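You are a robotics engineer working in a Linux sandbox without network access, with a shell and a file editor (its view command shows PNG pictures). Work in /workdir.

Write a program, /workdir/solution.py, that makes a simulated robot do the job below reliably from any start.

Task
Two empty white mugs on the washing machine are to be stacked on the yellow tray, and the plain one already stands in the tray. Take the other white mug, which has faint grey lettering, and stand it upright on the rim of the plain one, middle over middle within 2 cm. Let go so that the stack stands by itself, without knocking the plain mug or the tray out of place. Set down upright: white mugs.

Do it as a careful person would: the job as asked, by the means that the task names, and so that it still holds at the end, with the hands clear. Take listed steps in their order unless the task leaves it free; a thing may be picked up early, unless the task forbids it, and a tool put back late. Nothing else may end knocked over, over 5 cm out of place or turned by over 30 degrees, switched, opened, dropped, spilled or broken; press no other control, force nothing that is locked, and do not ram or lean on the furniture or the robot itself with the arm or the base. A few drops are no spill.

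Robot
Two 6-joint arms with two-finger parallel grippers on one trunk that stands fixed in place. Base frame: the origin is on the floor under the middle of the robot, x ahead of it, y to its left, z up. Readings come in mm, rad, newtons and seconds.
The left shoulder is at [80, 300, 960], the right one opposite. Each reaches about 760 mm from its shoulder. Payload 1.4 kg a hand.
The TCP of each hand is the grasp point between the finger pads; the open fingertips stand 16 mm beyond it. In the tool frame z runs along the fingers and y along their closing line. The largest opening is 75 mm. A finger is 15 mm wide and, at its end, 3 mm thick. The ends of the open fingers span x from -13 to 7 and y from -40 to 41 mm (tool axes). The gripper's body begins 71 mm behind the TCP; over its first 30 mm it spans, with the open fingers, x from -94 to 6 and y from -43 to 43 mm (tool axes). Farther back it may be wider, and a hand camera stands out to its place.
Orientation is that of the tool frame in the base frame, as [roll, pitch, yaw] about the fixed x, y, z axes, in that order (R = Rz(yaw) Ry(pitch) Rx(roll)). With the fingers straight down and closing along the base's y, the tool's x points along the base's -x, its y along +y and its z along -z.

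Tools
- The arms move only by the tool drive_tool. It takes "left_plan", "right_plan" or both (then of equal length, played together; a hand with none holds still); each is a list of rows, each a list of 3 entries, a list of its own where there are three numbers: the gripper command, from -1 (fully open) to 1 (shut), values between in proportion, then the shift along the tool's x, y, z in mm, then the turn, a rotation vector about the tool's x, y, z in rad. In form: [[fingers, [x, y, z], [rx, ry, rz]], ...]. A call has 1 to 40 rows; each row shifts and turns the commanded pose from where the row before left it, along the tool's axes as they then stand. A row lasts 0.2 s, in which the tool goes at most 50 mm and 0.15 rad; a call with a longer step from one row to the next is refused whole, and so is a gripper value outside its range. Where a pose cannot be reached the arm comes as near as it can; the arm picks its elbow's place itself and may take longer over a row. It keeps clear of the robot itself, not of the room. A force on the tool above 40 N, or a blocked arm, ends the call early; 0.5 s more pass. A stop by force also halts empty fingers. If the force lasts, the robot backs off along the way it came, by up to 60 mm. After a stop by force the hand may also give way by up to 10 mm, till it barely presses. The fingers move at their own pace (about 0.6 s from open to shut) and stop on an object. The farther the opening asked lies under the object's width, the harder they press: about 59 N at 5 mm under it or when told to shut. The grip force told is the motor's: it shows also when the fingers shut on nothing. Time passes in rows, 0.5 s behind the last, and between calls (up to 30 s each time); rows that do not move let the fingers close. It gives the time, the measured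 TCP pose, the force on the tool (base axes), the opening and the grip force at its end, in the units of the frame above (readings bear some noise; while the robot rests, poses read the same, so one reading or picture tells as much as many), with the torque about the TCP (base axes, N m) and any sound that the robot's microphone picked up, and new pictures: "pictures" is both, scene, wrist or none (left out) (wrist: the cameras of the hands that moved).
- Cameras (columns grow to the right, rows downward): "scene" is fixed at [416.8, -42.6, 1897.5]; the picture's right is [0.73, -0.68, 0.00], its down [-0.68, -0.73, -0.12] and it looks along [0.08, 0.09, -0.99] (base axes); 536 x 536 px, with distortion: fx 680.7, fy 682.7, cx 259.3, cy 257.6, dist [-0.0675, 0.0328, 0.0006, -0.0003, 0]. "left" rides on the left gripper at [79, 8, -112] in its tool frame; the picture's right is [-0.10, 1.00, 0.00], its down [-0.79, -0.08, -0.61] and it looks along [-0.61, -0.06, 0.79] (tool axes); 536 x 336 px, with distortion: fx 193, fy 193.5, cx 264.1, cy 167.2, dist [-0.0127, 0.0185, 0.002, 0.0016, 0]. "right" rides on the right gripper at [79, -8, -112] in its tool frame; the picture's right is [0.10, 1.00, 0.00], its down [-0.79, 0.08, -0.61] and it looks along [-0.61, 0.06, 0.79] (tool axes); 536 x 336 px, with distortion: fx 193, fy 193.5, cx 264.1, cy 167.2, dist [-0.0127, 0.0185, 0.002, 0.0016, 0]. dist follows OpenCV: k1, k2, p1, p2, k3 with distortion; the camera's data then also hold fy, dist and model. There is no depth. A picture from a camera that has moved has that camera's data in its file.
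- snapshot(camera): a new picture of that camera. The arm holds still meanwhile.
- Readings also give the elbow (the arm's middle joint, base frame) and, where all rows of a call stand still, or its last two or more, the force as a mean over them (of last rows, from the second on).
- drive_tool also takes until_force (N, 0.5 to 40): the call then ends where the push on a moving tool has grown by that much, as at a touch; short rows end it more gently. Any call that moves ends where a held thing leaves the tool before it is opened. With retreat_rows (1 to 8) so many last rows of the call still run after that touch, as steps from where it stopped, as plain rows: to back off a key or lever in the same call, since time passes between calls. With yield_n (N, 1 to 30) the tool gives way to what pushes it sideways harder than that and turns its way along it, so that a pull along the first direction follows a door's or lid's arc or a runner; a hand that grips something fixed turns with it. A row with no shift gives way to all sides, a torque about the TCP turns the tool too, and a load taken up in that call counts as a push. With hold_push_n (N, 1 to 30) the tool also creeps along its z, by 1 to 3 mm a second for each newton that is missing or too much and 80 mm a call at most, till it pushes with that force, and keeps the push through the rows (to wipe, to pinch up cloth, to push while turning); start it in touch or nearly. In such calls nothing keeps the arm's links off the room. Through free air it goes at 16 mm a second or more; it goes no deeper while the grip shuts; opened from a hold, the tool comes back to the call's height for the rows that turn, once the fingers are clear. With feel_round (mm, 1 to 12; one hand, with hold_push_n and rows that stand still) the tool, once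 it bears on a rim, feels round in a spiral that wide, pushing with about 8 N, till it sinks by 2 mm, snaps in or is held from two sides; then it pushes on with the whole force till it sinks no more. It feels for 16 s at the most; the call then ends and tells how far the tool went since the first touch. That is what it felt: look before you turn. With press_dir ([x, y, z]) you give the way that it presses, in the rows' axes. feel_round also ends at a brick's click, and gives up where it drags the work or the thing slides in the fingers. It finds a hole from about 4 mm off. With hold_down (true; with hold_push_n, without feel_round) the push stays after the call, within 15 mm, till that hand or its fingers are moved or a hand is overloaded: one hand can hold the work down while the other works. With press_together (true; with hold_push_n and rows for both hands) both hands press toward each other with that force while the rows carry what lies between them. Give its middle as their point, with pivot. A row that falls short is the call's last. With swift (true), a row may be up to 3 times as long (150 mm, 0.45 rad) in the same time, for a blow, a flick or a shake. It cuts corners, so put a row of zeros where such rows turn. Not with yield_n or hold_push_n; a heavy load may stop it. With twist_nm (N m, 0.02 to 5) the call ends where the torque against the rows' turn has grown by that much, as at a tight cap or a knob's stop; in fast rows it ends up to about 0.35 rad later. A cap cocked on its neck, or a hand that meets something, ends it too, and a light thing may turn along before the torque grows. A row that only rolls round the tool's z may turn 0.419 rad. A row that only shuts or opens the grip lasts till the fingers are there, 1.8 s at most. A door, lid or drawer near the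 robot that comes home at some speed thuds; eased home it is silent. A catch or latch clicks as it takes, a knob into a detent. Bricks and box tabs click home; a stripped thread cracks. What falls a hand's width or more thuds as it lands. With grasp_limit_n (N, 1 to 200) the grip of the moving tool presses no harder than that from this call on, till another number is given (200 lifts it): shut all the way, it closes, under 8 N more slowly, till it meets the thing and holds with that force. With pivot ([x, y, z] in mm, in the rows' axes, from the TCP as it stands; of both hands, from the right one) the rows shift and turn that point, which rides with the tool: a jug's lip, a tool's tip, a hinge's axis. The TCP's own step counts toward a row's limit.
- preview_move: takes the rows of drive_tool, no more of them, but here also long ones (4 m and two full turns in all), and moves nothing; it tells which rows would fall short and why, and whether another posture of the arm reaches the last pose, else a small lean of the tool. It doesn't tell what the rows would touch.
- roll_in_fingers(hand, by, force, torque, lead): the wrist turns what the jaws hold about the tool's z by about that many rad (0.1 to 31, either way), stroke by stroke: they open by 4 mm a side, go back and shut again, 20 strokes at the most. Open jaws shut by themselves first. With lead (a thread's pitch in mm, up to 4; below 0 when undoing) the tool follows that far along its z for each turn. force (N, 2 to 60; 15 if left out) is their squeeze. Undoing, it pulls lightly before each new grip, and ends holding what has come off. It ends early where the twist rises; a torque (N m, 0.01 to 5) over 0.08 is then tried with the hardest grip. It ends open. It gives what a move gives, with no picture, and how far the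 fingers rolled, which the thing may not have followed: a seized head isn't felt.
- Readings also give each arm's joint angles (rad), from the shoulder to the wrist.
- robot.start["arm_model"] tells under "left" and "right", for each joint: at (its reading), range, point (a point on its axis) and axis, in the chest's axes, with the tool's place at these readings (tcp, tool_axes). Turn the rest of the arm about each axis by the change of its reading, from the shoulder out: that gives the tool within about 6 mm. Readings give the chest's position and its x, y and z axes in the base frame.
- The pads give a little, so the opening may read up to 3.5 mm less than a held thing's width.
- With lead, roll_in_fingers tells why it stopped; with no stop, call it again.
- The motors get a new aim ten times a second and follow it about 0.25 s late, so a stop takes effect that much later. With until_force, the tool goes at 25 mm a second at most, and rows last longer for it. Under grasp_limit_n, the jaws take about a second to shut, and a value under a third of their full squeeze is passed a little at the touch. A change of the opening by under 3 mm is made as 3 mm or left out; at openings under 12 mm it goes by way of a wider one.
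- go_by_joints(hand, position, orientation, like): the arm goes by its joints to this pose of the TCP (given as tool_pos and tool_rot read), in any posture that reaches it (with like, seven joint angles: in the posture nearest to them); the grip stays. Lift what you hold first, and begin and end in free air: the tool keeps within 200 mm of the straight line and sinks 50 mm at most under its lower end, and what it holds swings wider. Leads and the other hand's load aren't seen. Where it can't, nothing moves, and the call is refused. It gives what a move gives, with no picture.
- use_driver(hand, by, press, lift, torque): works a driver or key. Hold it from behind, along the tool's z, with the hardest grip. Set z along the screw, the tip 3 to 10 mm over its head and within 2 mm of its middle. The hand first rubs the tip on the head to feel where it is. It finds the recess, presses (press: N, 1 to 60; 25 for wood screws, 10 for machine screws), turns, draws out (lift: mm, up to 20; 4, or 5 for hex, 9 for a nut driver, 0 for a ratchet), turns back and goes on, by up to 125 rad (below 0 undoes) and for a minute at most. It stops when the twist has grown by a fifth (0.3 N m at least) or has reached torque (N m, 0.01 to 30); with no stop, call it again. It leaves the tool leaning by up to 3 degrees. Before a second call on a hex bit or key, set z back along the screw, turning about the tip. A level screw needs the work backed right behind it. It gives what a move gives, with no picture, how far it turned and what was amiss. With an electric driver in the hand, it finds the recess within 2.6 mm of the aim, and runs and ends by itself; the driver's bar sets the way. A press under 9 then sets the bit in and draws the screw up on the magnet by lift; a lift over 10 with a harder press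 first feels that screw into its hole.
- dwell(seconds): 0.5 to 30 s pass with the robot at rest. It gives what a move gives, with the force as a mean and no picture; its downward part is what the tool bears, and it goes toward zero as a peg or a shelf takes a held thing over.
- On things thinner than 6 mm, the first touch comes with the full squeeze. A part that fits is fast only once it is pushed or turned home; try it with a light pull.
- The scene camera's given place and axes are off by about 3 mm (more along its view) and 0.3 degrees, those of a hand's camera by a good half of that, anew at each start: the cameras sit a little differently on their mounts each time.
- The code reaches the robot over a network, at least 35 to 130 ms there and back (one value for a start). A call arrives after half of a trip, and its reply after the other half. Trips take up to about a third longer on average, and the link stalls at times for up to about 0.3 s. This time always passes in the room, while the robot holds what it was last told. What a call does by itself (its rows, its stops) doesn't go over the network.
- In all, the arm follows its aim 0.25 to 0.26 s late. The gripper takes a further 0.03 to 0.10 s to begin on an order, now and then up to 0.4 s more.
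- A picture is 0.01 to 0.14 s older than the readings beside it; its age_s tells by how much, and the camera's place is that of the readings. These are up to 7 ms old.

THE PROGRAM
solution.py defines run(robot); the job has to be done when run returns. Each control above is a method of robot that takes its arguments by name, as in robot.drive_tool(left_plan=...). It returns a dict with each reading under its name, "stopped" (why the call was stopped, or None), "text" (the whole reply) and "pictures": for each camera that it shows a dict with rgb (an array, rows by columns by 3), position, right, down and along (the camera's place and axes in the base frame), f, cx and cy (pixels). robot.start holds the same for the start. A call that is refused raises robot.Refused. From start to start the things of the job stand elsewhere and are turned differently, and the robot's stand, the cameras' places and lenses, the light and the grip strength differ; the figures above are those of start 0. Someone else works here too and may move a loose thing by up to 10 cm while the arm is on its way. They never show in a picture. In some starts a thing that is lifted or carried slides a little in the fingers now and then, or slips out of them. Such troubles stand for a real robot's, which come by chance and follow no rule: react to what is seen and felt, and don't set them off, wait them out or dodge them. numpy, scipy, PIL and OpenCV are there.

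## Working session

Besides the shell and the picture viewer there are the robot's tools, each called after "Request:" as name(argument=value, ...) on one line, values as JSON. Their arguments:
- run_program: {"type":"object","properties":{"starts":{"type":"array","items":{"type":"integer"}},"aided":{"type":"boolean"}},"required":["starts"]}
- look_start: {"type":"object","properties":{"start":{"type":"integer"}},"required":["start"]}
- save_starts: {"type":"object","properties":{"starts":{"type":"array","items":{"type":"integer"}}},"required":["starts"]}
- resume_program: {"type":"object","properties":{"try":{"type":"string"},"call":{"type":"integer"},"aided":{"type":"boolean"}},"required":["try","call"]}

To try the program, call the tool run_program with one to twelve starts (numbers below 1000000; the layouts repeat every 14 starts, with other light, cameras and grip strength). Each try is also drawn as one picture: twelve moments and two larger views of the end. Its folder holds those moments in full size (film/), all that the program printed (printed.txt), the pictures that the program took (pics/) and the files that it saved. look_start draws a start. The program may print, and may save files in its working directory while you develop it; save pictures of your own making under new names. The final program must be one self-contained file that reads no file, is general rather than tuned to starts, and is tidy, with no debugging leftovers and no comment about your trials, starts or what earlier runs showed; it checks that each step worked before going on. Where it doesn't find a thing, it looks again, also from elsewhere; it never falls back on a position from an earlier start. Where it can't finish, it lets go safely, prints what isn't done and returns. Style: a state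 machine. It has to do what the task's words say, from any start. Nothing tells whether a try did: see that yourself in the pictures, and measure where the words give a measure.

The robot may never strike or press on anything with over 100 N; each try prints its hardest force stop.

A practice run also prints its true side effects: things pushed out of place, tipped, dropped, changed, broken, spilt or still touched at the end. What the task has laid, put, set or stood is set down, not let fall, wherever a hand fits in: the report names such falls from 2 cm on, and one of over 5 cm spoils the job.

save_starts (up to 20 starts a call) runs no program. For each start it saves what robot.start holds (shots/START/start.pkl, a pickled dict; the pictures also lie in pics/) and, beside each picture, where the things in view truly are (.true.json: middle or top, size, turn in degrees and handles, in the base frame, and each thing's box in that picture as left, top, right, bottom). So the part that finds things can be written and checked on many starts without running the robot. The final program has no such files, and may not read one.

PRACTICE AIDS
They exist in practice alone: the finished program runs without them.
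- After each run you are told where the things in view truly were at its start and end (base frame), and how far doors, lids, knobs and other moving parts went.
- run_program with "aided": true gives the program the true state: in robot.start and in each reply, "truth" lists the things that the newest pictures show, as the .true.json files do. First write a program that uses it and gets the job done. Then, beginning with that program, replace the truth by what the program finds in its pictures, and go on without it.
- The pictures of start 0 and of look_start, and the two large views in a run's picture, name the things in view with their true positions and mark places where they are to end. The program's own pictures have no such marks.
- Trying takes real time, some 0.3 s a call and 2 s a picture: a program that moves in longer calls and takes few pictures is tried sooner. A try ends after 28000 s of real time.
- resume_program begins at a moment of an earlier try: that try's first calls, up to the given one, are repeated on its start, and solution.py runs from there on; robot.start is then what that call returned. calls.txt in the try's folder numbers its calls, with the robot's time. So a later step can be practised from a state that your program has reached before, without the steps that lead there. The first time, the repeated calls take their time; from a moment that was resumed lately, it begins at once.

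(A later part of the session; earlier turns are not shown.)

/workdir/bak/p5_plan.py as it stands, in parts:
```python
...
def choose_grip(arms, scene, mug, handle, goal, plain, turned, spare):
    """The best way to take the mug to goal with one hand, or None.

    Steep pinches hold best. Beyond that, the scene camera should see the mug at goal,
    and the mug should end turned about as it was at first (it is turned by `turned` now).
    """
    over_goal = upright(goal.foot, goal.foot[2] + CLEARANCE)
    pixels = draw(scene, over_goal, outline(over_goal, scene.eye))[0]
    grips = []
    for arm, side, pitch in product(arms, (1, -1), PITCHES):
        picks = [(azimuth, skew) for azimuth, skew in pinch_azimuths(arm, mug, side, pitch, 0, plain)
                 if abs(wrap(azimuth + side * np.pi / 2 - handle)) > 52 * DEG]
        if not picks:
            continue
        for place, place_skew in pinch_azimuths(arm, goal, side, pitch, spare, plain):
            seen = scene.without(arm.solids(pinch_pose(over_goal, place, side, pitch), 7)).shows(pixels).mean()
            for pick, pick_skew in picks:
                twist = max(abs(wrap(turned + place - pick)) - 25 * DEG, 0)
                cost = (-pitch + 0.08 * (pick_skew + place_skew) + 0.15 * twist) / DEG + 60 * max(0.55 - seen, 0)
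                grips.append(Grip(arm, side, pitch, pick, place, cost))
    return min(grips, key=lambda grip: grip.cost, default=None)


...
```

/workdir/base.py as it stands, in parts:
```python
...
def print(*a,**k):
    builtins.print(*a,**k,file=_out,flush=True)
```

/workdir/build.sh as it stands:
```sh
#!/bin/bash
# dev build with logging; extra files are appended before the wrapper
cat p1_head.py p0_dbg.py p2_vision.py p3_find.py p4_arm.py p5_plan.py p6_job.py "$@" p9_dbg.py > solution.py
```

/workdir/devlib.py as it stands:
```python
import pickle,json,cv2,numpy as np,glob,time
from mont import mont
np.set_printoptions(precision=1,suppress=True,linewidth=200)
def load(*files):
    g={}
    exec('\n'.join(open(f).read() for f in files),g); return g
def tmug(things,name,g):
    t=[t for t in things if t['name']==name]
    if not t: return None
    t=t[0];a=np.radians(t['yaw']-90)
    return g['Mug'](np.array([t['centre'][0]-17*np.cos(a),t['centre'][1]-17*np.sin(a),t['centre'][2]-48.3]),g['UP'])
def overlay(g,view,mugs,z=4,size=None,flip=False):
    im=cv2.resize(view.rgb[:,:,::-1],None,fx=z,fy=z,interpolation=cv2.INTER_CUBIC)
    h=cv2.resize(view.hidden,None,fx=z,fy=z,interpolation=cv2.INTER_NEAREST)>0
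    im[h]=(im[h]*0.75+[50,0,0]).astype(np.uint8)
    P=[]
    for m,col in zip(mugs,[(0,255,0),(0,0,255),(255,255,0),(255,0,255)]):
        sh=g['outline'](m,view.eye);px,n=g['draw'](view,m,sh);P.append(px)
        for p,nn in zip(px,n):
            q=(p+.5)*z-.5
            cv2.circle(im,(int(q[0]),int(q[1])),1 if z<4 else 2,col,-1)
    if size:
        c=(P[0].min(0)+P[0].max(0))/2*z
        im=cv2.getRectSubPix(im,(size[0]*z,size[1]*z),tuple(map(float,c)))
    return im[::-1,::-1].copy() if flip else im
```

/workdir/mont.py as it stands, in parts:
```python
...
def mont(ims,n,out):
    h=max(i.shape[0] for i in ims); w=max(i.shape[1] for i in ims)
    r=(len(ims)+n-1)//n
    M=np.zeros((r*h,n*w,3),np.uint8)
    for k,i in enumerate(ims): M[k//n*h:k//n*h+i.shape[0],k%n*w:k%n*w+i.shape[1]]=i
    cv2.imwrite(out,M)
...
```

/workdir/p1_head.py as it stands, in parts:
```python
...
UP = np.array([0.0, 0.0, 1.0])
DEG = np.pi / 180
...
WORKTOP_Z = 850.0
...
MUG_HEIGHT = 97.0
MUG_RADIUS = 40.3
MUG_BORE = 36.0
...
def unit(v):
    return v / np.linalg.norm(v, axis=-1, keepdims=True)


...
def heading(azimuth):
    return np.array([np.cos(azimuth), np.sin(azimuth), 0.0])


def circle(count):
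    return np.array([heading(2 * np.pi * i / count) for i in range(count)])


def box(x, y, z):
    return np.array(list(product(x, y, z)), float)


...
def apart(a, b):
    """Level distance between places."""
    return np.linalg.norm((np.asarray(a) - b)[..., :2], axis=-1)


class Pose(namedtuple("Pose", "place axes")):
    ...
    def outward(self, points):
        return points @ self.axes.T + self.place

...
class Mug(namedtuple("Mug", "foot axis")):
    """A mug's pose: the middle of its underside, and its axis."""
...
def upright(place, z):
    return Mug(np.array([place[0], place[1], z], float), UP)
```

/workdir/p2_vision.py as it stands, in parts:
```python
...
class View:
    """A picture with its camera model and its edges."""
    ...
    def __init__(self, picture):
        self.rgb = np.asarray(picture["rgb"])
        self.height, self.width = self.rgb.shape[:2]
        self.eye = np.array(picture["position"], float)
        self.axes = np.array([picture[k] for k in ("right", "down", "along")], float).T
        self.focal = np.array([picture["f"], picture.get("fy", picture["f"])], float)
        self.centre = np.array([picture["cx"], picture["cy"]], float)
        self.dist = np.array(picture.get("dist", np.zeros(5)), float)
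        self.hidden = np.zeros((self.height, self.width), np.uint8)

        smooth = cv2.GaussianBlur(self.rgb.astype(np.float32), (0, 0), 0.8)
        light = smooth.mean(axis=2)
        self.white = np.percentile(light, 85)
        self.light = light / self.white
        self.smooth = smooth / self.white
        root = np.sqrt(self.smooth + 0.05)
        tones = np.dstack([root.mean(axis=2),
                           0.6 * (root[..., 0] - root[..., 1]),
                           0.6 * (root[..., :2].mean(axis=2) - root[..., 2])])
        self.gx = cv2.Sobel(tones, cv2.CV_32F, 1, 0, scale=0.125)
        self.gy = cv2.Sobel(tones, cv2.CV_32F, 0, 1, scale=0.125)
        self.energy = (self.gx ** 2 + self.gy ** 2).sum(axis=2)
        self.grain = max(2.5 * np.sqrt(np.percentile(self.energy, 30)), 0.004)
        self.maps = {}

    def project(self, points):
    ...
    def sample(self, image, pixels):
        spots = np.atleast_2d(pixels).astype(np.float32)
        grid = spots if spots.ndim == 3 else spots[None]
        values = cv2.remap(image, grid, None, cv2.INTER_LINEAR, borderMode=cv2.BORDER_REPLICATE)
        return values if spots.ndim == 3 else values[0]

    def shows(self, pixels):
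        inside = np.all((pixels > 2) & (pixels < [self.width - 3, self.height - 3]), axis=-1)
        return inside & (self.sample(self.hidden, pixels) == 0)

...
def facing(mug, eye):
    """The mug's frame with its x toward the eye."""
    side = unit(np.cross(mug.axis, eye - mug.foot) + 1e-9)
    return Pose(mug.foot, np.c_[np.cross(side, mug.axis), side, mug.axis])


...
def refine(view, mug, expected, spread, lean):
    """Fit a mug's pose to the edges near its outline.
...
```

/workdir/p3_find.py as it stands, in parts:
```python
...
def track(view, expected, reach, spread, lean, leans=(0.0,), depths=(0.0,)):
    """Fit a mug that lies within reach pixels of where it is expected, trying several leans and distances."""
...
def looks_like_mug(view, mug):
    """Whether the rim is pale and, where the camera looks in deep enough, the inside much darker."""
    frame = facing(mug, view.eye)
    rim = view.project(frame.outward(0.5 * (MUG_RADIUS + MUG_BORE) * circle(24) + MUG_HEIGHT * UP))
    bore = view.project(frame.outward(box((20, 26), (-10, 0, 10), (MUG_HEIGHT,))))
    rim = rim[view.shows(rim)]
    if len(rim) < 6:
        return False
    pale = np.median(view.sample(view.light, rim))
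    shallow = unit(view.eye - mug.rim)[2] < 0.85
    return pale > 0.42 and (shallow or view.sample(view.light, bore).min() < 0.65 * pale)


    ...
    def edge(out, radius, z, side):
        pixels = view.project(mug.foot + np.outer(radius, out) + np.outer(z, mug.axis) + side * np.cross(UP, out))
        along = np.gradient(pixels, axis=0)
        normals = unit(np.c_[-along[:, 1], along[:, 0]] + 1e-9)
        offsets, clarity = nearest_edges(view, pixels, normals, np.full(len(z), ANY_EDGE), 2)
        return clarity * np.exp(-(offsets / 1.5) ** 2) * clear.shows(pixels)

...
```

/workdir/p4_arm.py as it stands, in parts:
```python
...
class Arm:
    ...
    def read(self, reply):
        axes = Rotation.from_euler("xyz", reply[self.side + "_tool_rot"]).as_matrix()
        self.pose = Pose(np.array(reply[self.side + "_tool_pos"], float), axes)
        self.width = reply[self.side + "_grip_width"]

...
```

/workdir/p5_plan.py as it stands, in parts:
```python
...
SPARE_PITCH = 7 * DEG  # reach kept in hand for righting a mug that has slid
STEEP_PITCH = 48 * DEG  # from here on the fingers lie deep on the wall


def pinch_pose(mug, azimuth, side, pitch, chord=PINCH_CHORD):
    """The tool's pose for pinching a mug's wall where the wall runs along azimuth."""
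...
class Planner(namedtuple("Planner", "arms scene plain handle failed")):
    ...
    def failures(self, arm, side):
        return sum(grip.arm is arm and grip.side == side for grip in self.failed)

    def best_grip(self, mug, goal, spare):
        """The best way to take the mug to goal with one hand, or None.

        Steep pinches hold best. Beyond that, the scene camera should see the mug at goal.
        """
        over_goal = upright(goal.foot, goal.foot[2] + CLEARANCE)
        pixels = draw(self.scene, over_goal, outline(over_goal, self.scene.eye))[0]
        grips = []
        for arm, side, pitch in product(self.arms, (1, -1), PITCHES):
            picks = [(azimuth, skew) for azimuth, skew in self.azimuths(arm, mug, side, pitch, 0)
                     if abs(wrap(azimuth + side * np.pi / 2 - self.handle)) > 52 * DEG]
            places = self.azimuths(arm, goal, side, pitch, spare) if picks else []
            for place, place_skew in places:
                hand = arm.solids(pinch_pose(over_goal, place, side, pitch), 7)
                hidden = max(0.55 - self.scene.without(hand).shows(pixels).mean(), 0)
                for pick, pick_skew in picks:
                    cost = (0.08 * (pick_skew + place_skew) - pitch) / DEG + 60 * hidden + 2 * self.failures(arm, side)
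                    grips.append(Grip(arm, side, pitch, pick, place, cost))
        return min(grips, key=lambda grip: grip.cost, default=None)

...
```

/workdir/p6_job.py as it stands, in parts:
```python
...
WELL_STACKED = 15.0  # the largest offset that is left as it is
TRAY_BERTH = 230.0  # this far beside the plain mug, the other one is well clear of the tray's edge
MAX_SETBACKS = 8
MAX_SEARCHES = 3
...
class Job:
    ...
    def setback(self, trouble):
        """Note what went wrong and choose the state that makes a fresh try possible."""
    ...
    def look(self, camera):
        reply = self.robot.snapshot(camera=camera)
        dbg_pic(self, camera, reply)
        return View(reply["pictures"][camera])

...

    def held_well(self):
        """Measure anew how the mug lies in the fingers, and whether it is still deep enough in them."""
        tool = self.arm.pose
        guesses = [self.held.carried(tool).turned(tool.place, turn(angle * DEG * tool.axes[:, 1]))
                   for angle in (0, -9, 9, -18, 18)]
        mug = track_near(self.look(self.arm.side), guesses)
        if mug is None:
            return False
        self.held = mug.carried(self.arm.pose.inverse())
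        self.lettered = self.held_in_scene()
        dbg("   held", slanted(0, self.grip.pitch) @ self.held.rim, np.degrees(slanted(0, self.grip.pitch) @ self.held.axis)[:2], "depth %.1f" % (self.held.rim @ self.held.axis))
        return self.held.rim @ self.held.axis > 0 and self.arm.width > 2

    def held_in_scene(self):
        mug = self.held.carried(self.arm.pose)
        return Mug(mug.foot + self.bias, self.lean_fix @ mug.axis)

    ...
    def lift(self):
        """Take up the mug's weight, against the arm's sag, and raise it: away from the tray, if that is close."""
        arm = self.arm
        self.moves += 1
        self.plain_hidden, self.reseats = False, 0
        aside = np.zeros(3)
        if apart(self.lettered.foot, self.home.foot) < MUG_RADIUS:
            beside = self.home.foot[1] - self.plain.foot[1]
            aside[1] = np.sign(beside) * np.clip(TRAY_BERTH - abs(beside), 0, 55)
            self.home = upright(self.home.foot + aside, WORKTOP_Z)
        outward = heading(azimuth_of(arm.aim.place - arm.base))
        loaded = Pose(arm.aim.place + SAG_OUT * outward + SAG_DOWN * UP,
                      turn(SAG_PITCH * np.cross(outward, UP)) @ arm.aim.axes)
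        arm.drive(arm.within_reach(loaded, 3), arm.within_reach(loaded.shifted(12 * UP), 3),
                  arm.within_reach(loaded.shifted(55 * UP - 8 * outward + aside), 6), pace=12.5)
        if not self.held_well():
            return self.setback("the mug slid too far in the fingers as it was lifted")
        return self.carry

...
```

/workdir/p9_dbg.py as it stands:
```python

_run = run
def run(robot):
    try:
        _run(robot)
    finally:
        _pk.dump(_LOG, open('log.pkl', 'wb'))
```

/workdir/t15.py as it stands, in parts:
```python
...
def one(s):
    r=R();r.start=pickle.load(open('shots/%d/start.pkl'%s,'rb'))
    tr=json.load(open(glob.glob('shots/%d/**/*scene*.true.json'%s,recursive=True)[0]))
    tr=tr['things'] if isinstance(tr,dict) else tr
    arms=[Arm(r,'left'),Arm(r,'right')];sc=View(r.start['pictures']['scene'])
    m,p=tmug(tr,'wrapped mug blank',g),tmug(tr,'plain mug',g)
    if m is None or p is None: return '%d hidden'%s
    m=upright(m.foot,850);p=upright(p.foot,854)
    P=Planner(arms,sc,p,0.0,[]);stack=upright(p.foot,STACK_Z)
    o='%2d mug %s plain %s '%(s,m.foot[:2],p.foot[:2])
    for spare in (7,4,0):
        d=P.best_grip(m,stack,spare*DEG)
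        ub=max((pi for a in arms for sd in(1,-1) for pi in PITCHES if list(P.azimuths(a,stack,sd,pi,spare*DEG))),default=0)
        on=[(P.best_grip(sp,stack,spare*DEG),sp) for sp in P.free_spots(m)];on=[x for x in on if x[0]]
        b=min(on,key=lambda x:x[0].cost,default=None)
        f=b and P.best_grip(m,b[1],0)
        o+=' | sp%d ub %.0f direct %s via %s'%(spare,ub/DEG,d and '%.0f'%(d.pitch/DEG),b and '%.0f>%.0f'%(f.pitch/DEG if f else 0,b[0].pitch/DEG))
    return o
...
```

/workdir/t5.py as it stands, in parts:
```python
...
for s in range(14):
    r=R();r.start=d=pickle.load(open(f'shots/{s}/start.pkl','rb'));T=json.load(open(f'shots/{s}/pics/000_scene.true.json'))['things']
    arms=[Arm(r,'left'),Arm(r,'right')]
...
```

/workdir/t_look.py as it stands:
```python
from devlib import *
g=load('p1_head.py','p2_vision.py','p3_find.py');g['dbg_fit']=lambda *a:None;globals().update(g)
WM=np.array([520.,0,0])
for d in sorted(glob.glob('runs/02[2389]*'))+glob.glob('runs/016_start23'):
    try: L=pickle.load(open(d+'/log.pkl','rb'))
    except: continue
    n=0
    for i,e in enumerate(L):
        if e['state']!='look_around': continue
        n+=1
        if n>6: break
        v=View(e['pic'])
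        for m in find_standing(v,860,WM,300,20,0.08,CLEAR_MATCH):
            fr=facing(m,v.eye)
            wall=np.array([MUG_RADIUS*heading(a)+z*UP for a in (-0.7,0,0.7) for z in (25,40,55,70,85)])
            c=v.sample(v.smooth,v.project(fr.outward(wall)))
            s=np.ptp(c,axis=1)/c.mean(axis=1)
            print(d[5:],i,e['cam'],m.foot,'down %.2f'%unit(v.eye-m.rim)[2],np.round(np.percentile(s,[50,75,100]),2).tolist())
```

```bash
cd /workdir; cat > t_look2.py <<'EOF'
from devlib import *
g=load('p1_head.py','p2_vision.py','p3_find.py');g['dbg_fit']=lambda *a:None;globals().update(g)
L=pickle.load(open('runs/029_start82/log.pkl','rb'))
ims=[]
for i,p in ((19,[629.5,-115.1,863.6]),(26,[635.7,-113.1,858.9]),(30,[635.1,-113,860]),(37,[632.8,-115,858.4])):
    v=View(L[i]['pic']); m=Mug(np.array(p),UP); m=refine(v,m,m,(2,2,2),0.08).mug
    fr=facing(m,v.eye)
    wall=np.array([MUG_RADIUS*heading(a)+z*UP for a in (-0.7,0,0.7) for z in (25,40,55,70,85)])
    c=v.sample(v.smooth,v.project(fr.outward(wall)))
    s=np.ptp(c,axis=1)/c.mean(axis=1)
    print(np.round(np.percentile(s,[50,75,100]),2).tolist(), np.round(s,1))
    ims.append(overlay(g,v,[m],4,(134,84),True))
mont(ims,2,'m1.png')
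EOF
python3 t_look2.py
```

```text
[0.22, 0.62, 0.65] [0.7 0.1 0.1 0.2 0.1 0.6 0.2 0.1 0.1 0.1 0.6 0.6 0.6 0.6 0.6]
[0.19, 0.63, 0.65] [0.7 0.1 0.1 0.2 0.1 0.7 0.2 0.1 0.1 0.1 0.6 0.6 0.6 0.6 0.6]
[0.2, 0.62, 0.65] [0.7 0.1 0.1 0.2 0.1 0.6 0.2 0.1 0.1 0.1 0.6 0.6 0.6 0.6 0.6]
[0.19, 0.64, 0.66] [0.7 0.1 0.1 0.1 0.2 0.6 0.2 0.1 0.1 0.1 0.6 0.6 0.6 0.6 0.7]
```

View /workdir/m1.png

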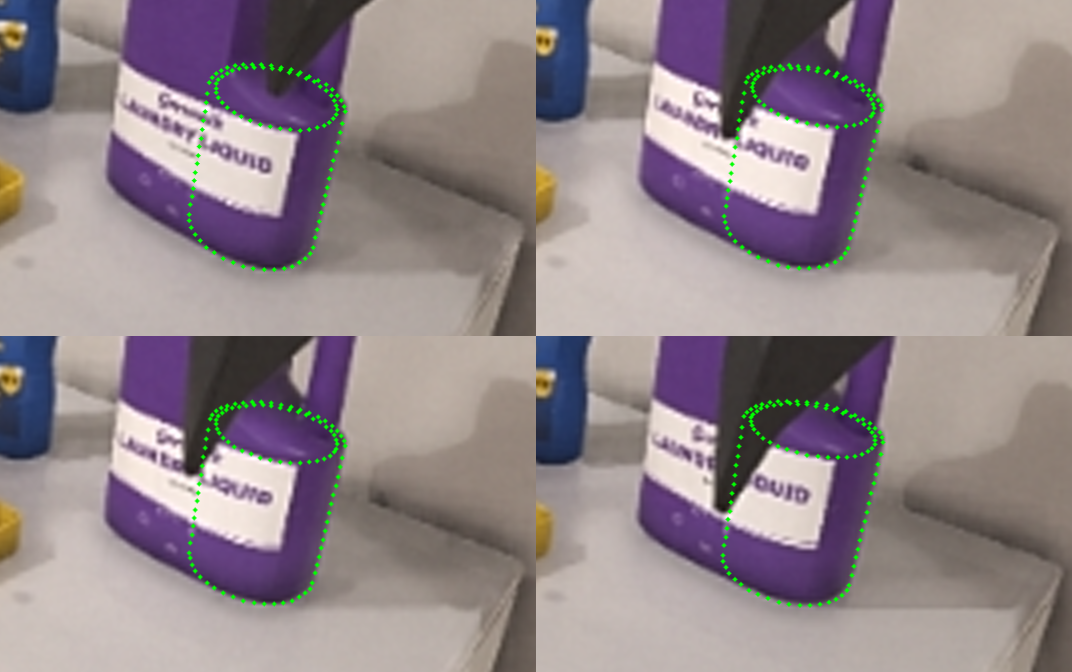

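```bash
cd /workdir; cp p3_find.py bak/p3_v6.py; cp p5_plan.py bak/p5_v6.py; cp p6_job.py bak/p6_v6.py
python3 - <<'EOF'
def sub(f,a,b):
    s=open(f).read(); assert s.count(a)==1,(f,a,s.count(a)); open(f,'w').write(s.replace(a,b))
sub('p3_find.py','''    """Whether the rim is pale and, where the camera looks in deep enough, the inside much darker."""
    frame = facing(mug, view.eye)
    rim = view.project(frame.outward(0.5 * (MUG_RADIUS + MUG_BORE) * circle(24) + MUG_HEIGHT * UP))
    bore = view.project(frame.outward(box((20, 26), (-10, 0, 10), (MUG_HEIGHT,))))
    rim = rim[view.shows(rim)]
    if len(rim) < 6:
        return False
    pale = np.median(view.sample(view.light, rim))
    shallow = unit(view.eye - mug.rim)[2] < 0.85
    return pale > 0.42 and (shallow or view.sample(view.light, bore).min() < 0.65 * pale)
''','''    """Whether the rim is pale and, seen from above, the inside much darker or, from aside, the wall without colour."""
    frame = facing(mug, view.eye)
    rim = view.project(frame.outward(0.5 * (MUG_RADIUS + MUG_BORE) * circle(24) + MUG_HEIGHT * UP))
    rim = rim[view.shows(rim)]
    pale = np.median(view.sample(view.light, rim)) if len(rim) >= 6 else 0.0
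    if pale < 0.42:
        return False
    if unit(view.eye - mug.rim)[2] > 0.85:
        bore = view.project(frame.outward(box((20, 26), (-10, 0, 10), (MUG_HEIGHT,))))
        return view.sample(view.light, bore).min() < 0.65 * pale
    wall = view.sample(view.smooth, view.project(frame.outward(box((35,), (-26, 0, 26), (25, 40, 55, 70, 85)))))
    return np.mean(np.ptp(wall, axis=1) > 0.5 * wall.mean(axis=1)) < 0.3
''')
sub('p5_plan.py','''STEEP_PITCH = 48 * DEG  # from here on the fingers lie deep on the wall
''','''STEEP_PITCH = 48 * DEG  # from here on the fingers lie deep on the wall
FRONT_BERTH = 50.0  # a mug farther in front of the plain one is close to the worktop's edge
TRAY_BERTH = 230.0  # a mug less far beside the plain one is close to the tray's edge
''')
sub('p5_plan.py','''        Steep pinches hold best. Beyond that, the scene camera should see the mug at goal.
        """
''','''        Steep pinches hold best. Beyond that, the scene camera should see the mug at goal,
        and the pinched side, toward which a loose mug swings, should not face the worktop's edge.
        """
        at_edge = mug.foot[0] < self.plain.foot[0] - FRONT_BERTH
''')
sub('p5_plan.py','''                    cost = (0.08 * (pick_skew + place_skew) - pitch) / DEG + 60 * hidden + 2 * self.failures(arm, side)
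''','''                    cost = ((0.08 * (pick_skew + place_skew) - pitch) / DEG + 60 * hidden
                            + 6 * at_edge * max(side * np.sin(pick), 0) + 2 * self.failures(arm, side))
''')
sub('p6_job.py','''TRAY_BERTH = 230.0  # this far beside the plain mug, the other one is well clear of the tray's edge
''','')
sub('p6_job.py','''    def held_well(self):
        """Measure anew how the mug lies in the fingers, and whether it is still deep enough in them."""
        tool = self.arm.pose
''','''    def held_well(self, share=0.0):
        """Measure anew how the mug lies in the fingers, and whether it has kept this share of its depth in them."""
        tool = self.arm.pose
        least = share * (self.held.rim @ self.held.axis)
''')
sub('p6_job.py','''        return self.held.rim @ self.held.axis > 0 and self.arm.width > 2''','''        return self.held.rim @ self.held.axis > least and self.arm.width > 2''')
sub('p6_job.py','''        """Take up the mug's weight, against the arm's sag, and raise it: away from the tray, if that is close."""
        arm = self.arm
        self.moves += 1
        self.plain_hidden, self.reseats = False, 0
        aside = np.zeros(3)
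        if apart(self.lettered.foot, self.home.foot) < MUG_RADIUS:
            beside = self.home.foot[1] - self.plain.foot[1]
            aside[1] = np.sign(beside) * np.clip(TRAY_BERTH - abs(beside), 0, 55)
            self.home = upright(self.home.foot + aside, WORKTOP_Z)
''','''        """Take up the mug's weight, against the arm's sag, and raise it away from the edges of tray and worktop."""
        arm = self.arm
        self.moves += 1
        self.plain_hidden, self.reseats = False, 0
        at_home = apart(self.lettered.foot, self.home.foot) < MUG_RADIUS
        in_front, beside, _ = self.plain.foot - self.lettered.foot
        lacking = np.clip([in_front - FRONT_BERTH, TRAY_BERTH - abs(beside), 0], 0, 55)
        aside = at_home * lacking * [1, -np.sign(beside), 0]
''')
sub('p6_job.py','''        if not self.held_well():
            return self.setback("the mug slid too far in the fingers as it was lifted")''','''        if at_home:
            self.home = upright(self.held_in_scene().foot, WORKTOP_Z)
        if not self.held_well(0.3):
            return self.setback("the mug slid too far in the fingers as it was lifted")''')
sub('p6_job.py','''            if not self.held_well():
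                return self.setback("the mug slid too far in the fingers as it was raised")''','''            if not self.held_well(0.3):
                return self.setback("the mug slid too far in the fingers as it was raised")''')
EOF
./build.sh; python3 t_look.py | wc -l; python3 - <<'EOF'
from devlib import *
g=load('p1_head.py','p2_vision.py','p3_find.py');g['dbg_fit']=lambda *a:None;globals().update(g)
L=pickle.load(open('runs/029_start82/log.pkl','rb'))
for i,p in ((19,[629.5,-115.1,863.6]),(26,[635.7,-113.1,858.9]),(30,[635.1,-113,860]),(37,[632.8,-115,858.4])):
    v=View(L[i]['pic']); m=Mug(np.array(p),UP); m=refine(v,m,m,(2,2,2),0.08).mug
    print(looks_like_mug(v,m))
# the scene camera's steepness toward every mug
import glob
lo=1
for f in glob.glob('shots/*/start.pkl'):
    S=pickle.load(open(f,'rb')); eye=np.array(S['pictures']['scene']['position'])
    T=json.load(open(f.replace('start.pkl','pics/000_scene.true.json')))['things']
    for n in ('plain mug','wrapped mug blank'):
        m=tmug(T,n,g)
        if m: lo=min(lo,unit(eye-m.rim)[2])
print(lo)
EOF
```

```text
33
False
False
False
False
0.8695764749254742
```

```bash
cd /workdir; python3 - <<'EOF'
from devlib import *
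g=load('p1_head.py','p2_vision.py','p3_find.py');g['dbg_fit']=lambda *a:None;globals().update(g)
import glob
out=[]
for f in glob.glob('shots/*/start.pkl'):
    S=pickle.load(open(f,'rb'))
    for cam in ('scene','left','right'):
        v=View(S['pictures'][cam])
        T=json.load(open(f.replace('start.pkl','pics/000_%s.true.json'%cam)))['things']
        for n in ('plain mug','wrapped mug blank'):
            m=tmug(T,n,g)
            if not m: continue
            ft=track(v,m,10 if cam=='scene' else 25,(20,20,0.3 if cam=='scene' else 20),0.05)
            if ft.match<0.45 or ft.seen<0.8: continue
            m=ft.mug
            wall=v.sample(v.smooth,v.project(facing(m,v.eye).outward(box((35,),(-26,0,26),(25,40,55,70,85)))))
            s=np.ptp(wall,axis=1)/wall.mean(axis=1)
            out.append((cam=='scene',unit(v.eye-m.rim)[2],np.mean(s>0.5),np.percentile(s,75),n[0],f))
for sc in (True,False):
    o=sorted([x for x in out if x[0]==sc],key=lambda x:-x[3]); print(len(o))
    for x in o[:6]: print(x)
print([ (round(x[1],2),round(x[3],2),x[4]) for x in sorted([x for x in out if x[0]],key=lambda x:x[1])[:12]])
EOF
```

```text
80
(True, np.float64(0.9903828681967968), np.float64(0.5333333333333333), np.float32(0.8519174), 'p', 'shots/39/start.pkl')
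(True, np.float64(0.9915612272726677), np.float64(0.4), np.float32(0.6247612), 'p', 'shots/16/start.pkl')
(True, np.float64(0.9355999030573569), np.float64(0.5333333333333333), np.float32(0.61512506), 'p', 'shots/28/start.pkl')
(True, np.float64(0.9611233747638392), np.float64(0.4), np.float32(0.5601435), 'p', 'shots/33/start.pkl')
(True, np.float64(0.9560037358149719), np.float64(0.4), np.float32(0.55350417), 'p', 'shots/25/start.pkl')
(True, np.float64(0.9498819423918501), np.float64(0.4666666666666667), np.float32(0.54945034), 'p', 'shots/13/start.pkl')
15
(False, np.float64(0.22681629761524874), np.float64(0.13333333333333333), np.float32(0.4847061), 'p', 'shots/13/start.pkl')
(False, np.float64(0.21938170404625468), np.float64(0.0), np.float32(0.39563173), 'p', 'shots/33/start.pkl')
(False, np.float64(0.21923941152110585), np.float64(0.0), np.float32(0.36064497), 'p', 'shots/19/start.pkl')
(False, np.float64(0.19574142424429533), np.float64(0.0), np.float32(0.3345481), 'p', 'shots/30/start.pkl')
(False, np.float64(0.19123444813322493), np.float64(0.0), np.float32(0.32782102), 'p', 'shots/2/start.pkl')
(False, np.float64(0.186607797872301), np.float64(0.0), np.float32(0.32032192), 'p', 'shots/12/start.pkl')
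[(np.float64(0.87), np.float32(0.06), 'w'), (np.float64(0.89), np.float32(0.36), 'p'), (np.float64(0.89), np.float32(0.41), 'p'), (np.float64(0.89), np.float32(0.49), 'p'), (np.float64(0.9), np.float32(0.31), 'p'), (np.float64(0.9), np.float32(0.09), 'w'), (np.float64(0.9), np.float32(0.28), 'p'), (np.float64(0.9), np.float32(0.31), 'p'), (np.float64(0.91), np.float32(0.09), 'w'), (np.float64(0.91), np.float32(0.22), 'w'), (np.float64(0.91), np.float32(0.38), 'p'), (np.float64(0.91), np.float32(0.1), 'w')]
```

```bash
cd /workdir; python3 - <<'EOF'
def sub(f,a,b):
    s=open(f).read(); assert s.count(a)==1,(f,a,s.count(a)); open(f,'w').write(s.replace(a,b))
sub('p3_find.py','''    if unit(view.eye - mug.rim)[2] > 0.85:
''','''    steepness = unit(view.eye - mug.rim)[2]
    if steepness > 0.85:
''')
sub('p3_find.py','''    return np.mean(np.ptp(wall, axis=1) > 0.5 * wall.mean(axis=1)) < 0.3''','''    return steepness > 0.7 or np.mean(np.ptp(wall, axis=1) > 0.5 * wall.mean(axis=1)) < 0.3''')
EOF
./build.sh; python3 -c "import ast; ast.parse(open('solution.py').read())"; cat sm.py
```

```text
import sys,re,glob
for d in sorted(glob.glob('runs/%s*'%sys.argv[1])):
    L=open(d+'/out.txt').read().split('\n');o=[]
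    for l in L:
        l=re.sub(r'\s+',' ',l).strip()
        if l.startswith('STATE'): o.append(l[6:])
        elif l.startswith(('SETBACK','DONE','plan','contact','REPINCH','bias')): o.append('<'+l[:110].replace('straddle ','')+'>')
    pics=[l for l in L if l.startswith('   pic') and 'wrapp' in l]
    print(d[5:],' '.join(o),'\n    END',pics[-1][3:] if pics else '')
```

Request:
run_program(starts=[82,116,119,122,125,130,133,138], aided=true)

```text
start 82: the program ran to its end; ended at 103 s after 69 calls; force stops 0; side effects: none; picture: runs/030_start82/film.png
truly, at the start (base frame, mm): wrapped mug blank middle [508.0, -48.0, 898.0], turned 90.0 degrees; plain mug middle [517.0, 130.0, 902.0], turned 90.0 degrees; washing machine soap drawer middle [417.0, 236.0, 770.0], slid to 0.0 (shut 0.0, open 200.0); washing machine start button middle [334.0, -205.0, 760.0], slid to -0.0 (shut 0.0, open 2.0); finished work tray middle [500.0, 130.0, 865.0], turned -180.0 degrees; washing machine power button middle [334.0, -100.0, 760.0], slid to -0.0 (shut 0.0, open 2.0); washing machine program dial middle [326.0, 55.0, 776.0], turned to -0.0 degrees (shut 0.0, open 315.0); lint roller middle [470.0, 600.0, 876.0], turned 100.0 degrees; fabric softener middle [710.0, 170.0, 981.0], turned -100.0 degrees; laundry detergent middle [690.0, -70.0, 991.0], turned -90.0 degrees; lid middle [710.0, 170.0, 1098.0], turned -100.0 degrees; lid middle [690.0, -70.0, 1116.0], turned -90.0 degrees
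truly, at the end (base frame, mm): wrapped mug blank middle [504.0, 145.0, 999.0], turned 109.0 degrees; plain mug middle [517.0, 132.0, 902.0], turned 90.0 degrees; washing machine soap drawer middle [417.0, 236.0, 770.0], slid to 0.0 (shut 0.0, open 200.0); washing machine start button middle [334.0, -205.0, 760.0], slid to -0.0 (shut 0.0, open 2.0); finished work tray middle [500.0, 133.0, 865.0], turned -179.0 degrees; washing machine power button middle [334.0, -100.0, 760.0], slid to -0.0 (shut 0.0, open 2.0); washing machine program dial middle [326.0, 55.0, 776.0], turned to -0.0 degrees (shut 0.0, open 315.0); fabric softener middle [710.0, 170.0, 981.0], turned -100.0 degrees; lid middle [710.0, 170.0, 1098.0], turned -100.0 degrees
truly, parts that move: washing machine soap drawer slides from 0 (shut) to 200 (open) mm: 0 at the start, 0 to 0 on the way, 0 at the end; washing machine start button slides from 0 (shut) to 2 (open) mm: -0 at the start, -0 to -0 on the way, -0 at the end; washing machine power button slides from 0 (shut) to 2 (open) mm: -0 at the start, -0 to -0 on the way, -0 at the end; washing machine program dial turns from 0 (shut) to 315 (open) degrees: -0 at the start, -0 to -0 on the way, -0 at the end
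Setback: the arm halted (stopped in row 6 (left hand): the held thing left the tool; the commanded pose is now the measured one)
Done: the mug stands on the plain one, 2 mm from its middle.

start 116: the program ran to its end; ended at 54 s after 43 calls; force stops 0; side effects: none; picture: runs/030_start116/film.png
truly, at the start (base frame, mm): wrapped mug blank middle [399.0, -141.0, 898.0], turned 90.0 degrees; plain mug middle [517.0, 130.0, 902.0], turned 90.0 degrees; washing machine soap drawer middle [417.0, 236.0, 770.0], slid to 0.0 (shut 0.0, open 200.0); washing machine start button middle [334.0, -205.0, 760.0], slid to -0.0 (shut 0.0, open 2.0); finished work tray middle [500.0, 130.0, 865.0], turned -180.0 degrees; washing machine power button middle [334.0, -100.0, 760.0], slid to -0.0 (shut 0.0, open 2.0); washing machine program dial middle [326.0, 55.0, 776.0], turned to -0.0 degrees (shut 0.0, open 315.0); tumble dryer power button middle [314.0, 540.0, 760.0], slid to -0.0 (shut 0.0, open 2.0); lint roller middle [470.0, 600.0, 876.0], turned 100.0 degrees; fabric softener middle [710.0, 170.0, 981.0], turned -100.0 degrees; laundry detergent middle [690.0, -70.0, 991.0], turned -90.0 degrees; lid middle [710.0, 170.0, 1098.0], turned -100.0 degrees; lid middle [690.0, -70.0, 1116.0], turned -90.0 degrees
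truly, at the end (base frame, mm): wrapped mug blank middle [518.0, 132.0, 999.0], turned 95.0 degrees; plain mug middle [517.0, 130.0, 902.0], turned 90.0 degrees; washing machine soap drawer middle [417.0, 236.0, 770.0], slid to 0.0 (shut 0.0, open 200.0); washing machine start button middle [334.0, -205.0, 760.0], slid to -0.0 (shut 0.0, open 2.0); finished work tray middle [500.0, 130.0, 865.0], turned 180.0 degrees; tumble dryer power button middle [314.0, 540.0, 760.0], slid to -0.0 (shut 0.0, open 2.0); washing machine power button middle [334.0, -100.0, 760.0], slid to -0.0 (shut 0.0, open 2.0); washing machine program dial middle [326.0, 55.0, 776.0], turned to -0.0 degrees (shut 0.0, open 315.0); fabric softener middle [710.0, 170.0, 981.0], turned -100.0 degrees; lid middle [710.0, 170.0, 1098.0], turned -100.0 degrees
truly, parts that move: washing machine soap drawer slides from 0 (shut) to 200 (open) mm: 0 at the start, 0 to 0 on the way, 0 at the end; washing machine start button slides from 0 (shut) to 2 (open) mm: -0 at the start, -0 to -0 on the way, -0 at the end; washing machine power button slides from 0 (shut) to 2 (open) mm: -0 at the start, -0 to -0 on the way, -0 at the end; washing machine program dial turns from 0 (shut) to 315 (open) degrees: -0 at the start, -0 to -0 on the way, -0 at the end; tumble dryer power button slides from 0 (shut) to 2 (open) mm: -0 at the start, -0 to -0 on the way, -0 at the end; tumble dryer start button slides from 0 (shut) to 2 (open) mm: -0 at the start, -0 to -0 on the way, -0 at the end
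Done: the mug stands on the plain one, 1 mm from its middle.

start 119: the program ran to its end; ended at 58 s after 44 calls; force stops 0; side effects: none; picture: runs/030_start119/film.png
truly, at the start (base frame, mm): wrapped mug blank middle [380.0, -169.0, 898.0], turned 90.0 degrees; plain mug middle [517.0, 80.0, 902.0], turned 90.0 degrees; washing machine start button middle [334.0, -255.0, 760.0], slid to -0.0 (shut 0.0, open 2.0); washing machine soap drawer middle [417.0, 186.0, 770.0], slid to 0.0 (shut 0.0, open 200.0); washing machine power button middle [334.0, -150.0, 760.0], slid to -0.0 (shut 0.0, open 2.0); finished work tray middle [500.0, 80.0, 865.0], turned -180.0 degrees; lint roller middle [470.0, 550.0, 876.0], turned 100.0 degrees; washing machine program dial middle [326.0, 5.0, 776.0], turned to -0.0 degrees (shut 0.0, open 315.0); laundry detergent middle [690.0, -120.0, 991.0], turned -90.0 degrees; fabric softener middle [710.0, 120.0, 981.0], turned -100.0 degrees; lid middle [690.0, -120.0, 1116.0], turned -90.0 degrees; lid middle [710.0, 120.0, 1098.0], turned -100.0 degrees
truly, at the end (base frame, mm): wrapped mug blank middle [515.0, 85.0, 999.0], turned 105.0 degrees; plain mug middle [517.0, 80.0, 902.0], turned 90.0 degrees; washing machine start button middle [334.0, -255.0, 760.0], slid to -0.0 (shut 0.0, open 2.0); tumble dryer start button middle [314.0, 385.0, 760.0], slid to -0.0 (shut 0.0, open 2.0); washing machine soap drawer middle [417.0, 186.0, 770.0], slid to 0.0 (shut 0.0, open 200.0); washing machine power button middle [334.0, -150.0, 760.0], slid to -0.0 (shut 0.0, open 2.0); finished work tray middle [500.0, 80.0, 865.0], turned -180.0 degrees; washing machine program dial middle [326.0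, 5.0, 776.0], turned to -0.0 degrees (shut 0.0, open 315.0); laundry detergent middle [690.0, -120.0, 991.0], turned -90.0 degrees
truly, parts that move: washing machine start button slides from 0 (shut) to 2 (open) mm: -0 at the start, -0 to -0 on the way, -0 at the end; washing machine soap drawer slides from 0 (shut) to 200 (open) mm: 0 at the start, 0 to 0 on the way, 0 at the end; washing machine power button slides from 0 (shut) to 2 (open) mm: -0 at the start, -0 to -0 on the way, -0 at the end; washing machine program dial turns from 0 (shut) to 315 (open) degrees: -0 at the start, -0 to -0 on the way, -0 at the end; tumble dryer start button slides from 0 (shut) to 2 (open) mm: -0 at the start, -0 to -0 on the way, -0 at the end; tumble dryer power button slides from 0 (shut) to 2 (open) mm: -0 at the start, -0 to -0 on the way, -0 at the end
Done: the mug stands on the plain one, 2 mm from its middle.

start 122: the program ran to its end; ended at 62 s after 44 calls; force stops 0; side effects: none; picture: runs/030_start122/film.png
truly, at the start (base frame, mm): wrapped mug blank middle [465.0, -190.0, 898.0], turned 90.0 degrees; plain mug middle [567.0, 80.0, 902.0], turned 90.0 degrees; washing machine start button middle [384.0, -255.0, 760.0], slid to -0.0 (shut 0.0, open 2.0); tumble dryer start button middle [364.0, 385.0, 760.0], slid to -0.0 (shut 0.0, open 2.0); washing machine soap drawer middle [467.0, 186.0, 770.0], slid to 0.0 (shut 0.0, open 200.0); washing machine power button middle [384.0, -150.0, 760.0], slid to -0.0 (shut 0.0, open 2.0); tumble dryer power button middle [364.0, 490.0, 760.0], slid to -0.0 (shut 0.0, open 2.0); finished work tray middle [550.0, 80.0, 865.0], turned -180.0 degrees; lint roller middle [520.0, 550.0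, 876.0], turned 100.0 degrees; washing machine program dial middle [376.0, 5.0, 776.0], turned to -0.0 degrees (shut 0.0, open 315.0); laundry detergent middle [740.0, -120.0, 991.0], turned -90.0 degrees; fabric softener middle [760.0, 120.0, 981.0], turned -100.0 degrees
truly, at the end (base frame, mm): wrapped mug blank middle [565.0, 83.0, 999.0], turned 94.0 degrees; plain mug middle [567.0, 80.0, 902.0], turned 90.0 degrees; washing machine start button middle [384.0, -255.0, 760.0], slid to -0.0 (shut 0.0, open 2.0); washing machine power button middle [384.0, -150.0, 760.0], slid to -0.0 (shut 0.0, open 2.0); washing machine soap drawer middle [467.0, 186.0, 770.0], slid to 0.0 (shut 0.0, open 200.0); finished work tray middle [550.0, 80.0, 865.0], turned 180.0 degrees; washing machine program dial middle [376.0, 5.0, 776.0], turned to -0.0 degrees (shut 0.0, open 315.0)
truly, parts that move: washing machine start button slides from 0 (shut) to 2 (open) mm: -0 at the start, -0 to -0 on the way, -0 at the end; tumble dryer start button slides from 0 (shut) to 2 (open) mm: -0 at the start, -0 to -0 on the way, -0 at the end; washing machine soap drawer slides from 0 (shut) to 200 (open) mm: 0 at the start, 0 to 0 on the way, 0 at the end; washing machine power button slides from 0 (shut) to 2 (open) mm: -0 at the start, -0 to -0 on the way, -0 at the end; tumble dryer power button slides from 0 (shut) to 2 (open) mm: -0 at the start, -0 to -0 on the way, -0 at the end; washing machine program dial turns from 0 (shut) to 315 (open) degrees: -0 at the start, -0 to -0 on the way, -0 at the end
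Done: the mug stands on the plain one, 3 mm from its middle.

start 125: the program ran to its end; ended at 103 s after 79 calls; force stops 0; side effects: none; picture: runs/030_start125/film.png
truly, at the start (base frame, mm): wrapped mug blank middle [419.0, -178.0, 898.0], turned 90.0 degrees; plain mug middle [517.0, 80.0, 902.0], turned 90.0 degrees; washing machine start button middle [334.0, -255.0, 760.0], slid to -0.0 (shut 0.0, open 2.0); washing machine soap drawer middle [417.0, 186.0, 770.0], slid to 0.0 (shut 0.0, open 200.0); tumble dryer start button middle [314.0, 385.0, 760.0], slid to -0.0 (shut 0.0, open 2.0); washing machine power button middle [334.0, -150.0, 760.0], slid to -0.0 (shut 0.0, open 2.0); finished work tray middle [500.0, 80.0, 865.0], turned -180.0 degrees; lint roller middle [470.0, 550.0, 876.0], turned 100.0 degrees; washing machine program dial middle [326.0, 5.0, 776.0], turned to -0.0 degrees (shut 0.0, open 315.0); laundry detergent middle [690.0, -120.0, 991.0], turned -90.0 degrees; fabric softener middle [710.0, 120.0, 981.0], turned -100.0 degrees; lid middle [690.0, -120.0, 1116.0], turned -90.0 degrees; lid middle [710.0, 120.0, 1098.0], turned -100.0 degrees
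truly, at the end (base frame, mm): wrapped mug blank middle [513.0, 98.0, 999.0], turned 151.0 degrees; plain mug middle [517.0, 80.0, 902.0], turned 90.0 degrees; washing machine start button middle [334.0, -255.0, 760.0], slid to -0.0 (shut 0.0, open 2.0); tumble dryer start button middle [314.0, 385.0, 760.0], slid to -0.0 (shut 0.0, open 2.0); washing machine soap drawer middle [417.0, 186.0, 770.0], slid to 0.0 (shut 0.0, open 200.0); washing machine power button middle [334.0, -150.0, 760.0], slid to -0.0 (shut 0.0, open 2.0); lint roller middle [470.0, 550.0, 876.0], turned 100.0 degrees; finished work tray middle [500.0, 80.0, 865.0], turned -180.0 degrees; washing machine program dial middle [326.0, 5.0, 776.0], turned to -0.0 degrees (shut 0.0, open 315.0); laundry detergent middle [690.0, -120.0, 991.0], turned -90.0 degrees; lid middle [690.0, -120.0, 1116.0], turned -90.0 degrees
truly, parts that move: washing machine start button slides from 0 (shut) to 2 (open) mm: -0 at the start, -0 to -0 on the way, -0 at the end; washing machine soap drawer slides from 0 (shut) to 200 (open) mm: 0 at the start, 0 to 0 on the way, 0 at the end; tumble dryer start button slides from 0 (shut) to 2 (open) mm: -0 at the start, -0 to -0 on the way, -0 at the end; washing machine power button slides from 0 (shut) to 2 (open) mm: -0 at the start, -0 to -0 on the way, -0 at the end; washing machine program dial turns from 0 (shut) to 315 (open) degrees: -0 at the start, -0 to -0 on the way, -0 at the end; tumble dryer program dial turns from 0 (shut) to 315 (open) degrees: -0 at the start, -0 to -0 on the way, -0 at the end
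Setback: the mug was lost from its place as the fingers came down
Done: the mug stands on the plain one, 5 mm from its middle.

start 130: the program ran to its end; ended at 55 s after 43 calls; force stops 0; side effects: none; picture: runs/030_start130/film.png
truly, at the start (base frame, mm): wrapped mug blank middle [399.0, -141.0, 898.0], turned 90.0 degrees; plain mug middle [517.0, 130.0, 902.0], turned 90.0 degrees; washing machine soap drawer middle [417.0, 236.0, 770.0], slid to 0.0 (shut 0.0, open 200.0); washing machine start button middle [334.0, -205.0, 760.0], slid to -0.0 (shut 0.0, open 2.0); finished work tray middle [500.0, 130.0, 865.0], turned -180.0 degrees; washing machine power button middle [334.0, -100.0, 760.0], slid to -0.0 (shut 0.0, open 2.0); washing machine program dial middle [326.0, 55.0, 776.0], turned to -0.0 degrees (shut 0.0, open 315.0); lint roller middle [470.0, 600.0, 876.0], turned 100.0 degrees; fabric softener middle [710.0, 170.0, 981.0], turned -100.0 degrees; laundry detergent middle [690.0, -70.0, 991.0], turned -90.0 degrees; lid middle [710.0, 170.0, 1098.0], turned -100.0 degrees; lid middle [690.0, -70.0, 1116.0], turned -90.0 degrees
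truly, at the end (base frame, mm): wrapped mug blank middle [520.0, 132.0, 999.0], turned 94.0 degrees; plain mug middle [517.0, 130.0, 902.0], turned 90.0 degrees; washing machine soap drawer middle [417.0, 236.0, 770.0], slid to 0.0 (shut 0.0, open 200.0); washing machine start button middle [334.0, -205.0, 760.0], slid to -0.0 (shut 0.0, open 2.0); finished work tray middle [500.0, 130.0, 865.0], turned -180.0 degrees; washing machine power button middle [334.0, -100.0, 760.0], slid to -0.0 (shut 0.0, open 2.0); washing machine program dial middle [326.0, 55.0, 776.0], turned to -0.0 degrees (shut 0.0, open 315.0); lint roller middle [470.0, 600.0, 876.0], turned 100.0 degrees; fabric softener middle [710.0, 170.0, 981.0], turned -100.0 degrees; lid middle [710.0, 170.0, 1098.0], turned -100.0 degrees
truly, parts that move: washing machine soap drawer slides from 0 (shut) to 200 (open) mm: 0 at the start, 0 to 0 on the way, 0 at the end; washing machine start button slides from 0 (shut) to 2 (open) mm: -0 at the start, -0 to -0 on the way, -0 at the end; washing machine power button slides from 0 (shut) to 2 (open) mm: -0 at the start, -0 to -0 on the way, -0 at the end; washing machine program dial turns from 0 (shut) to 315 (open) degrees: -0 at the start, -0 to -0 on the way, -0 at the end; tumble dryer start button slides from 0 (shut) to 2 (open) mm: -0 at the start, -0 to -0 on the way, -0 at the end
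Done: the mug stands on the plain one, 3 mm from its middle.

start 133: the program ran to its end; ended at 104 s after 83 calls; force stops 0; side effects: none; picture: runs/030_start133/film.png
truly, at the start (base frame, mm): wrapped mug blank middle [380.0, -169.0, 898.0], turned 90.0 degrees; plain mug middle [517.0, 80.0, 902.0], turned 90.0 degrees; washing machine start button middle [334.0, -255.0, 760.0], slid to -0.0 (shut 0.0, open 2.0); washing machine soap drawer middle [417.0, 186.0, 770.0], slid to 0.0 (shut 0.0, open 200.0); tumble dryer start button middle [314.0, 385.0, 760.0], slid to -0.0 (shut 0.0, open 2.0); washing machine power button middle [334.0, -150.0, 760.0], slid to -0.0 (shut 0.0, open 2.0); finished work tray middle [500.0, 80.0, 865.0], turned -180.0 degrees; lint roller middle [470.0, 550.0, 876.0], turned 100.0 degrees; washing machine program dial middle [326.0, 5.0, 776.0], turned to -0.0 degrees (shut 0.0, open 315.0); laundry detergent middle [690.0, -120.0, 991.0], turned -90.0 degrees; fabric softener middle [710.0, 120.0, 981.0], turned -100.0 degrees; lid middle [690.0, -120.0, 1116.0], turned -90.0 degrees; lid middle [710.0, 120.0, 1098.0], turned -100.0 degrees
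truly, at the end (base frame, mm): wrapped mug blank middle [516.0, 84.0, 999.0], turned 105.0 degrees; plain mug middle [517.0, 80.0, 902.0], turned 90.0 degrees; tumble dryer start button middle [314.0, 385.0, 760.0], slid to -0.0 (shut 0.0, open 2.0); washing machine start button middle [334.0, -255.0, 760.0], slid to -0.0 (shut 0.0, open 2.0); tumble dryer power button middle [314.0, 490.0, 760.0], slid to -0.0 (shut 0.0, open 2.0); washing machine soap drawer middle [417.0, 186.0, 770.0], slid to 0.0 (shut 0.0, open 200.0); washing machine power button middle [334.0, -150.0, 760.0], slid to -0.0 (shut 0.0, open 2.0); lint roller middle [470.0, 550.0, 876.0], turned 100.0 degrees; finished work tray middle [500.0, 80.0, 865.0], turned -180.0 degrees; washing machine program dial middle [326.0, 5.0, 776.0], turned to -0.0 degrees (shut 0.0, open 315.0); laundry detergent middle [690.0, -120.0, 991.0], turned -90.0 degrees
truly, parts that move: washing machine start button slides from 0 (shut) to 2 (open) mm: -0 at the start, -0 to -0 on the way, -0 at the end; washing machine soap drawer slides from 0 (shut) to 200 (open) mm: 0 at the start, 0 to 0 on the way, 0 at the end; tumble dryer start button slides from 0 (shut) to 2 (open) mm: -0 at the start, -0 to -0 on the way, -0 at the end; washing machine power button slides from 0 (shut) to 2 (open) mm: -0 at the start, -0 to -0 on the way, -0 at the end; washing machine program dial turns from 0 (shut) to 315 (open) degrees: -0 at the start, -0 to -0 on the way, -0 at the end; tumble dryer power button slides from 0 (shut) to 2 (open) mm: -0 at the start, -0 to -0 on the way, -0 at the end
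Setback: the hand's camera did not find the mug where it had been seen
Done: the mug stands on the plain one, 1 mm from its middle.

start 138: the program ran to its end; ended at 61 s after 47 calls; force stops 0; side effects: none; picture: runs/030_start138/film.png
truly, at the start (base frame, mm): wrapped mug blank middle [508.0, -48.0, 898.0], turned 90.0 degrees; plain mug middle [517.0, 130.0, 902.0], turned 90.0 degrees; washing machine soap drawer middle [417.0, 236.0, 770.0], slid to 0.0 (shut 0.0, open 200.0); washing machine start button middle [334.0, -205.0, 760.0], slid to -0.0 (shut 0.0, open 2.0); finished work tray middle [500.0, 130.0, 865.0], turned -180.0 degrees; tumble dryer start button middle [314.0, 435.0, 760.0], slid to -0.0 (shut 0.0, open 2.0); washing machine power button middle [334.0, -100.0, 760.0], slid to -0.0 (shut 0.0, open 2.0); washing machine program dial middle [326.0, 55.0, 776.0], turned to -0.0 degrees (shut 0.0, open 315.0); lint roller middle [470.0, 600.0, 876.0], turned 100.0 degrees; fabric softener middle [710.0, 170.0, 981.0], turned -100.0 degrees; laundry detergent middle [690.0, -70.0, 991.0], turned -90.0 degrees; lid middle [710.0, 170.0, 1098.0], turned -100.0 degrees; lid middle [690.0, -70.0, 1116.0], turned -90.0 degrees
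truly, at the end (base frame, mm): wrapped mug blank middle [518.0, 138.0, 999.0], turned 112.0 degrees; plain mug middle [517.0, 130.0, 902.0], turned 90.0 degrees; tumble dryer start button middle [314.0, 435.0, 760.0], slid to -0.0 (shut 0.0, open 2.0); washing machine soap drawer middle [417.0, 236.0, 770.0], slid to 0.0 (shut 0.0, open 200.0); washing machine start button middle [334.0, -205.0, 760.0], slid to -0.0 (shut 0.0, open 2.0); finished work tray middle [500.0, 130.0, 865.0], turned -180.0 degrees; washing machine power button middle [334.0, -100.0, 760.0], slid to -0.0 (shut 0.0, open 2.0); washing machine program dial middle [326.0, 55.0, 776.0], turned to -0.0 degrees (shut 0.0, open 315.0); fabric softener middle [710.0, 170.0, 981.0], turned -100.0 degrees; lid middle [710.0, 170.0, 1098.0], turned -100.0 degrees
truly, parts that move: washing machine soap drawer slides from 0 (shut) to 200 (open) mm: 0 at the start, 0 to 0 on the way, 0 at the end; washing machine start button slides from 0 (shut) to 2 (open) mm: -0 at the start, -0 to -0 on the way, -0 at the end; tumble dryer start button slides from 0 (shut) to 2 (open) mm: -0 at the start, -0 to -0 on the way, -0 at the end; washing machine power button slides from 0 (shut) to 2 (open) mm: -0 at the start, -0 to -0 on the way, -0 at the end; washing machine program dial turns from 0 (shut) to 315 (open) degrees: -0 at the start, -0 to -0 on the way, -0 at the end
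Done: the mug stands on the plain one, 2 mm from its middle.
```

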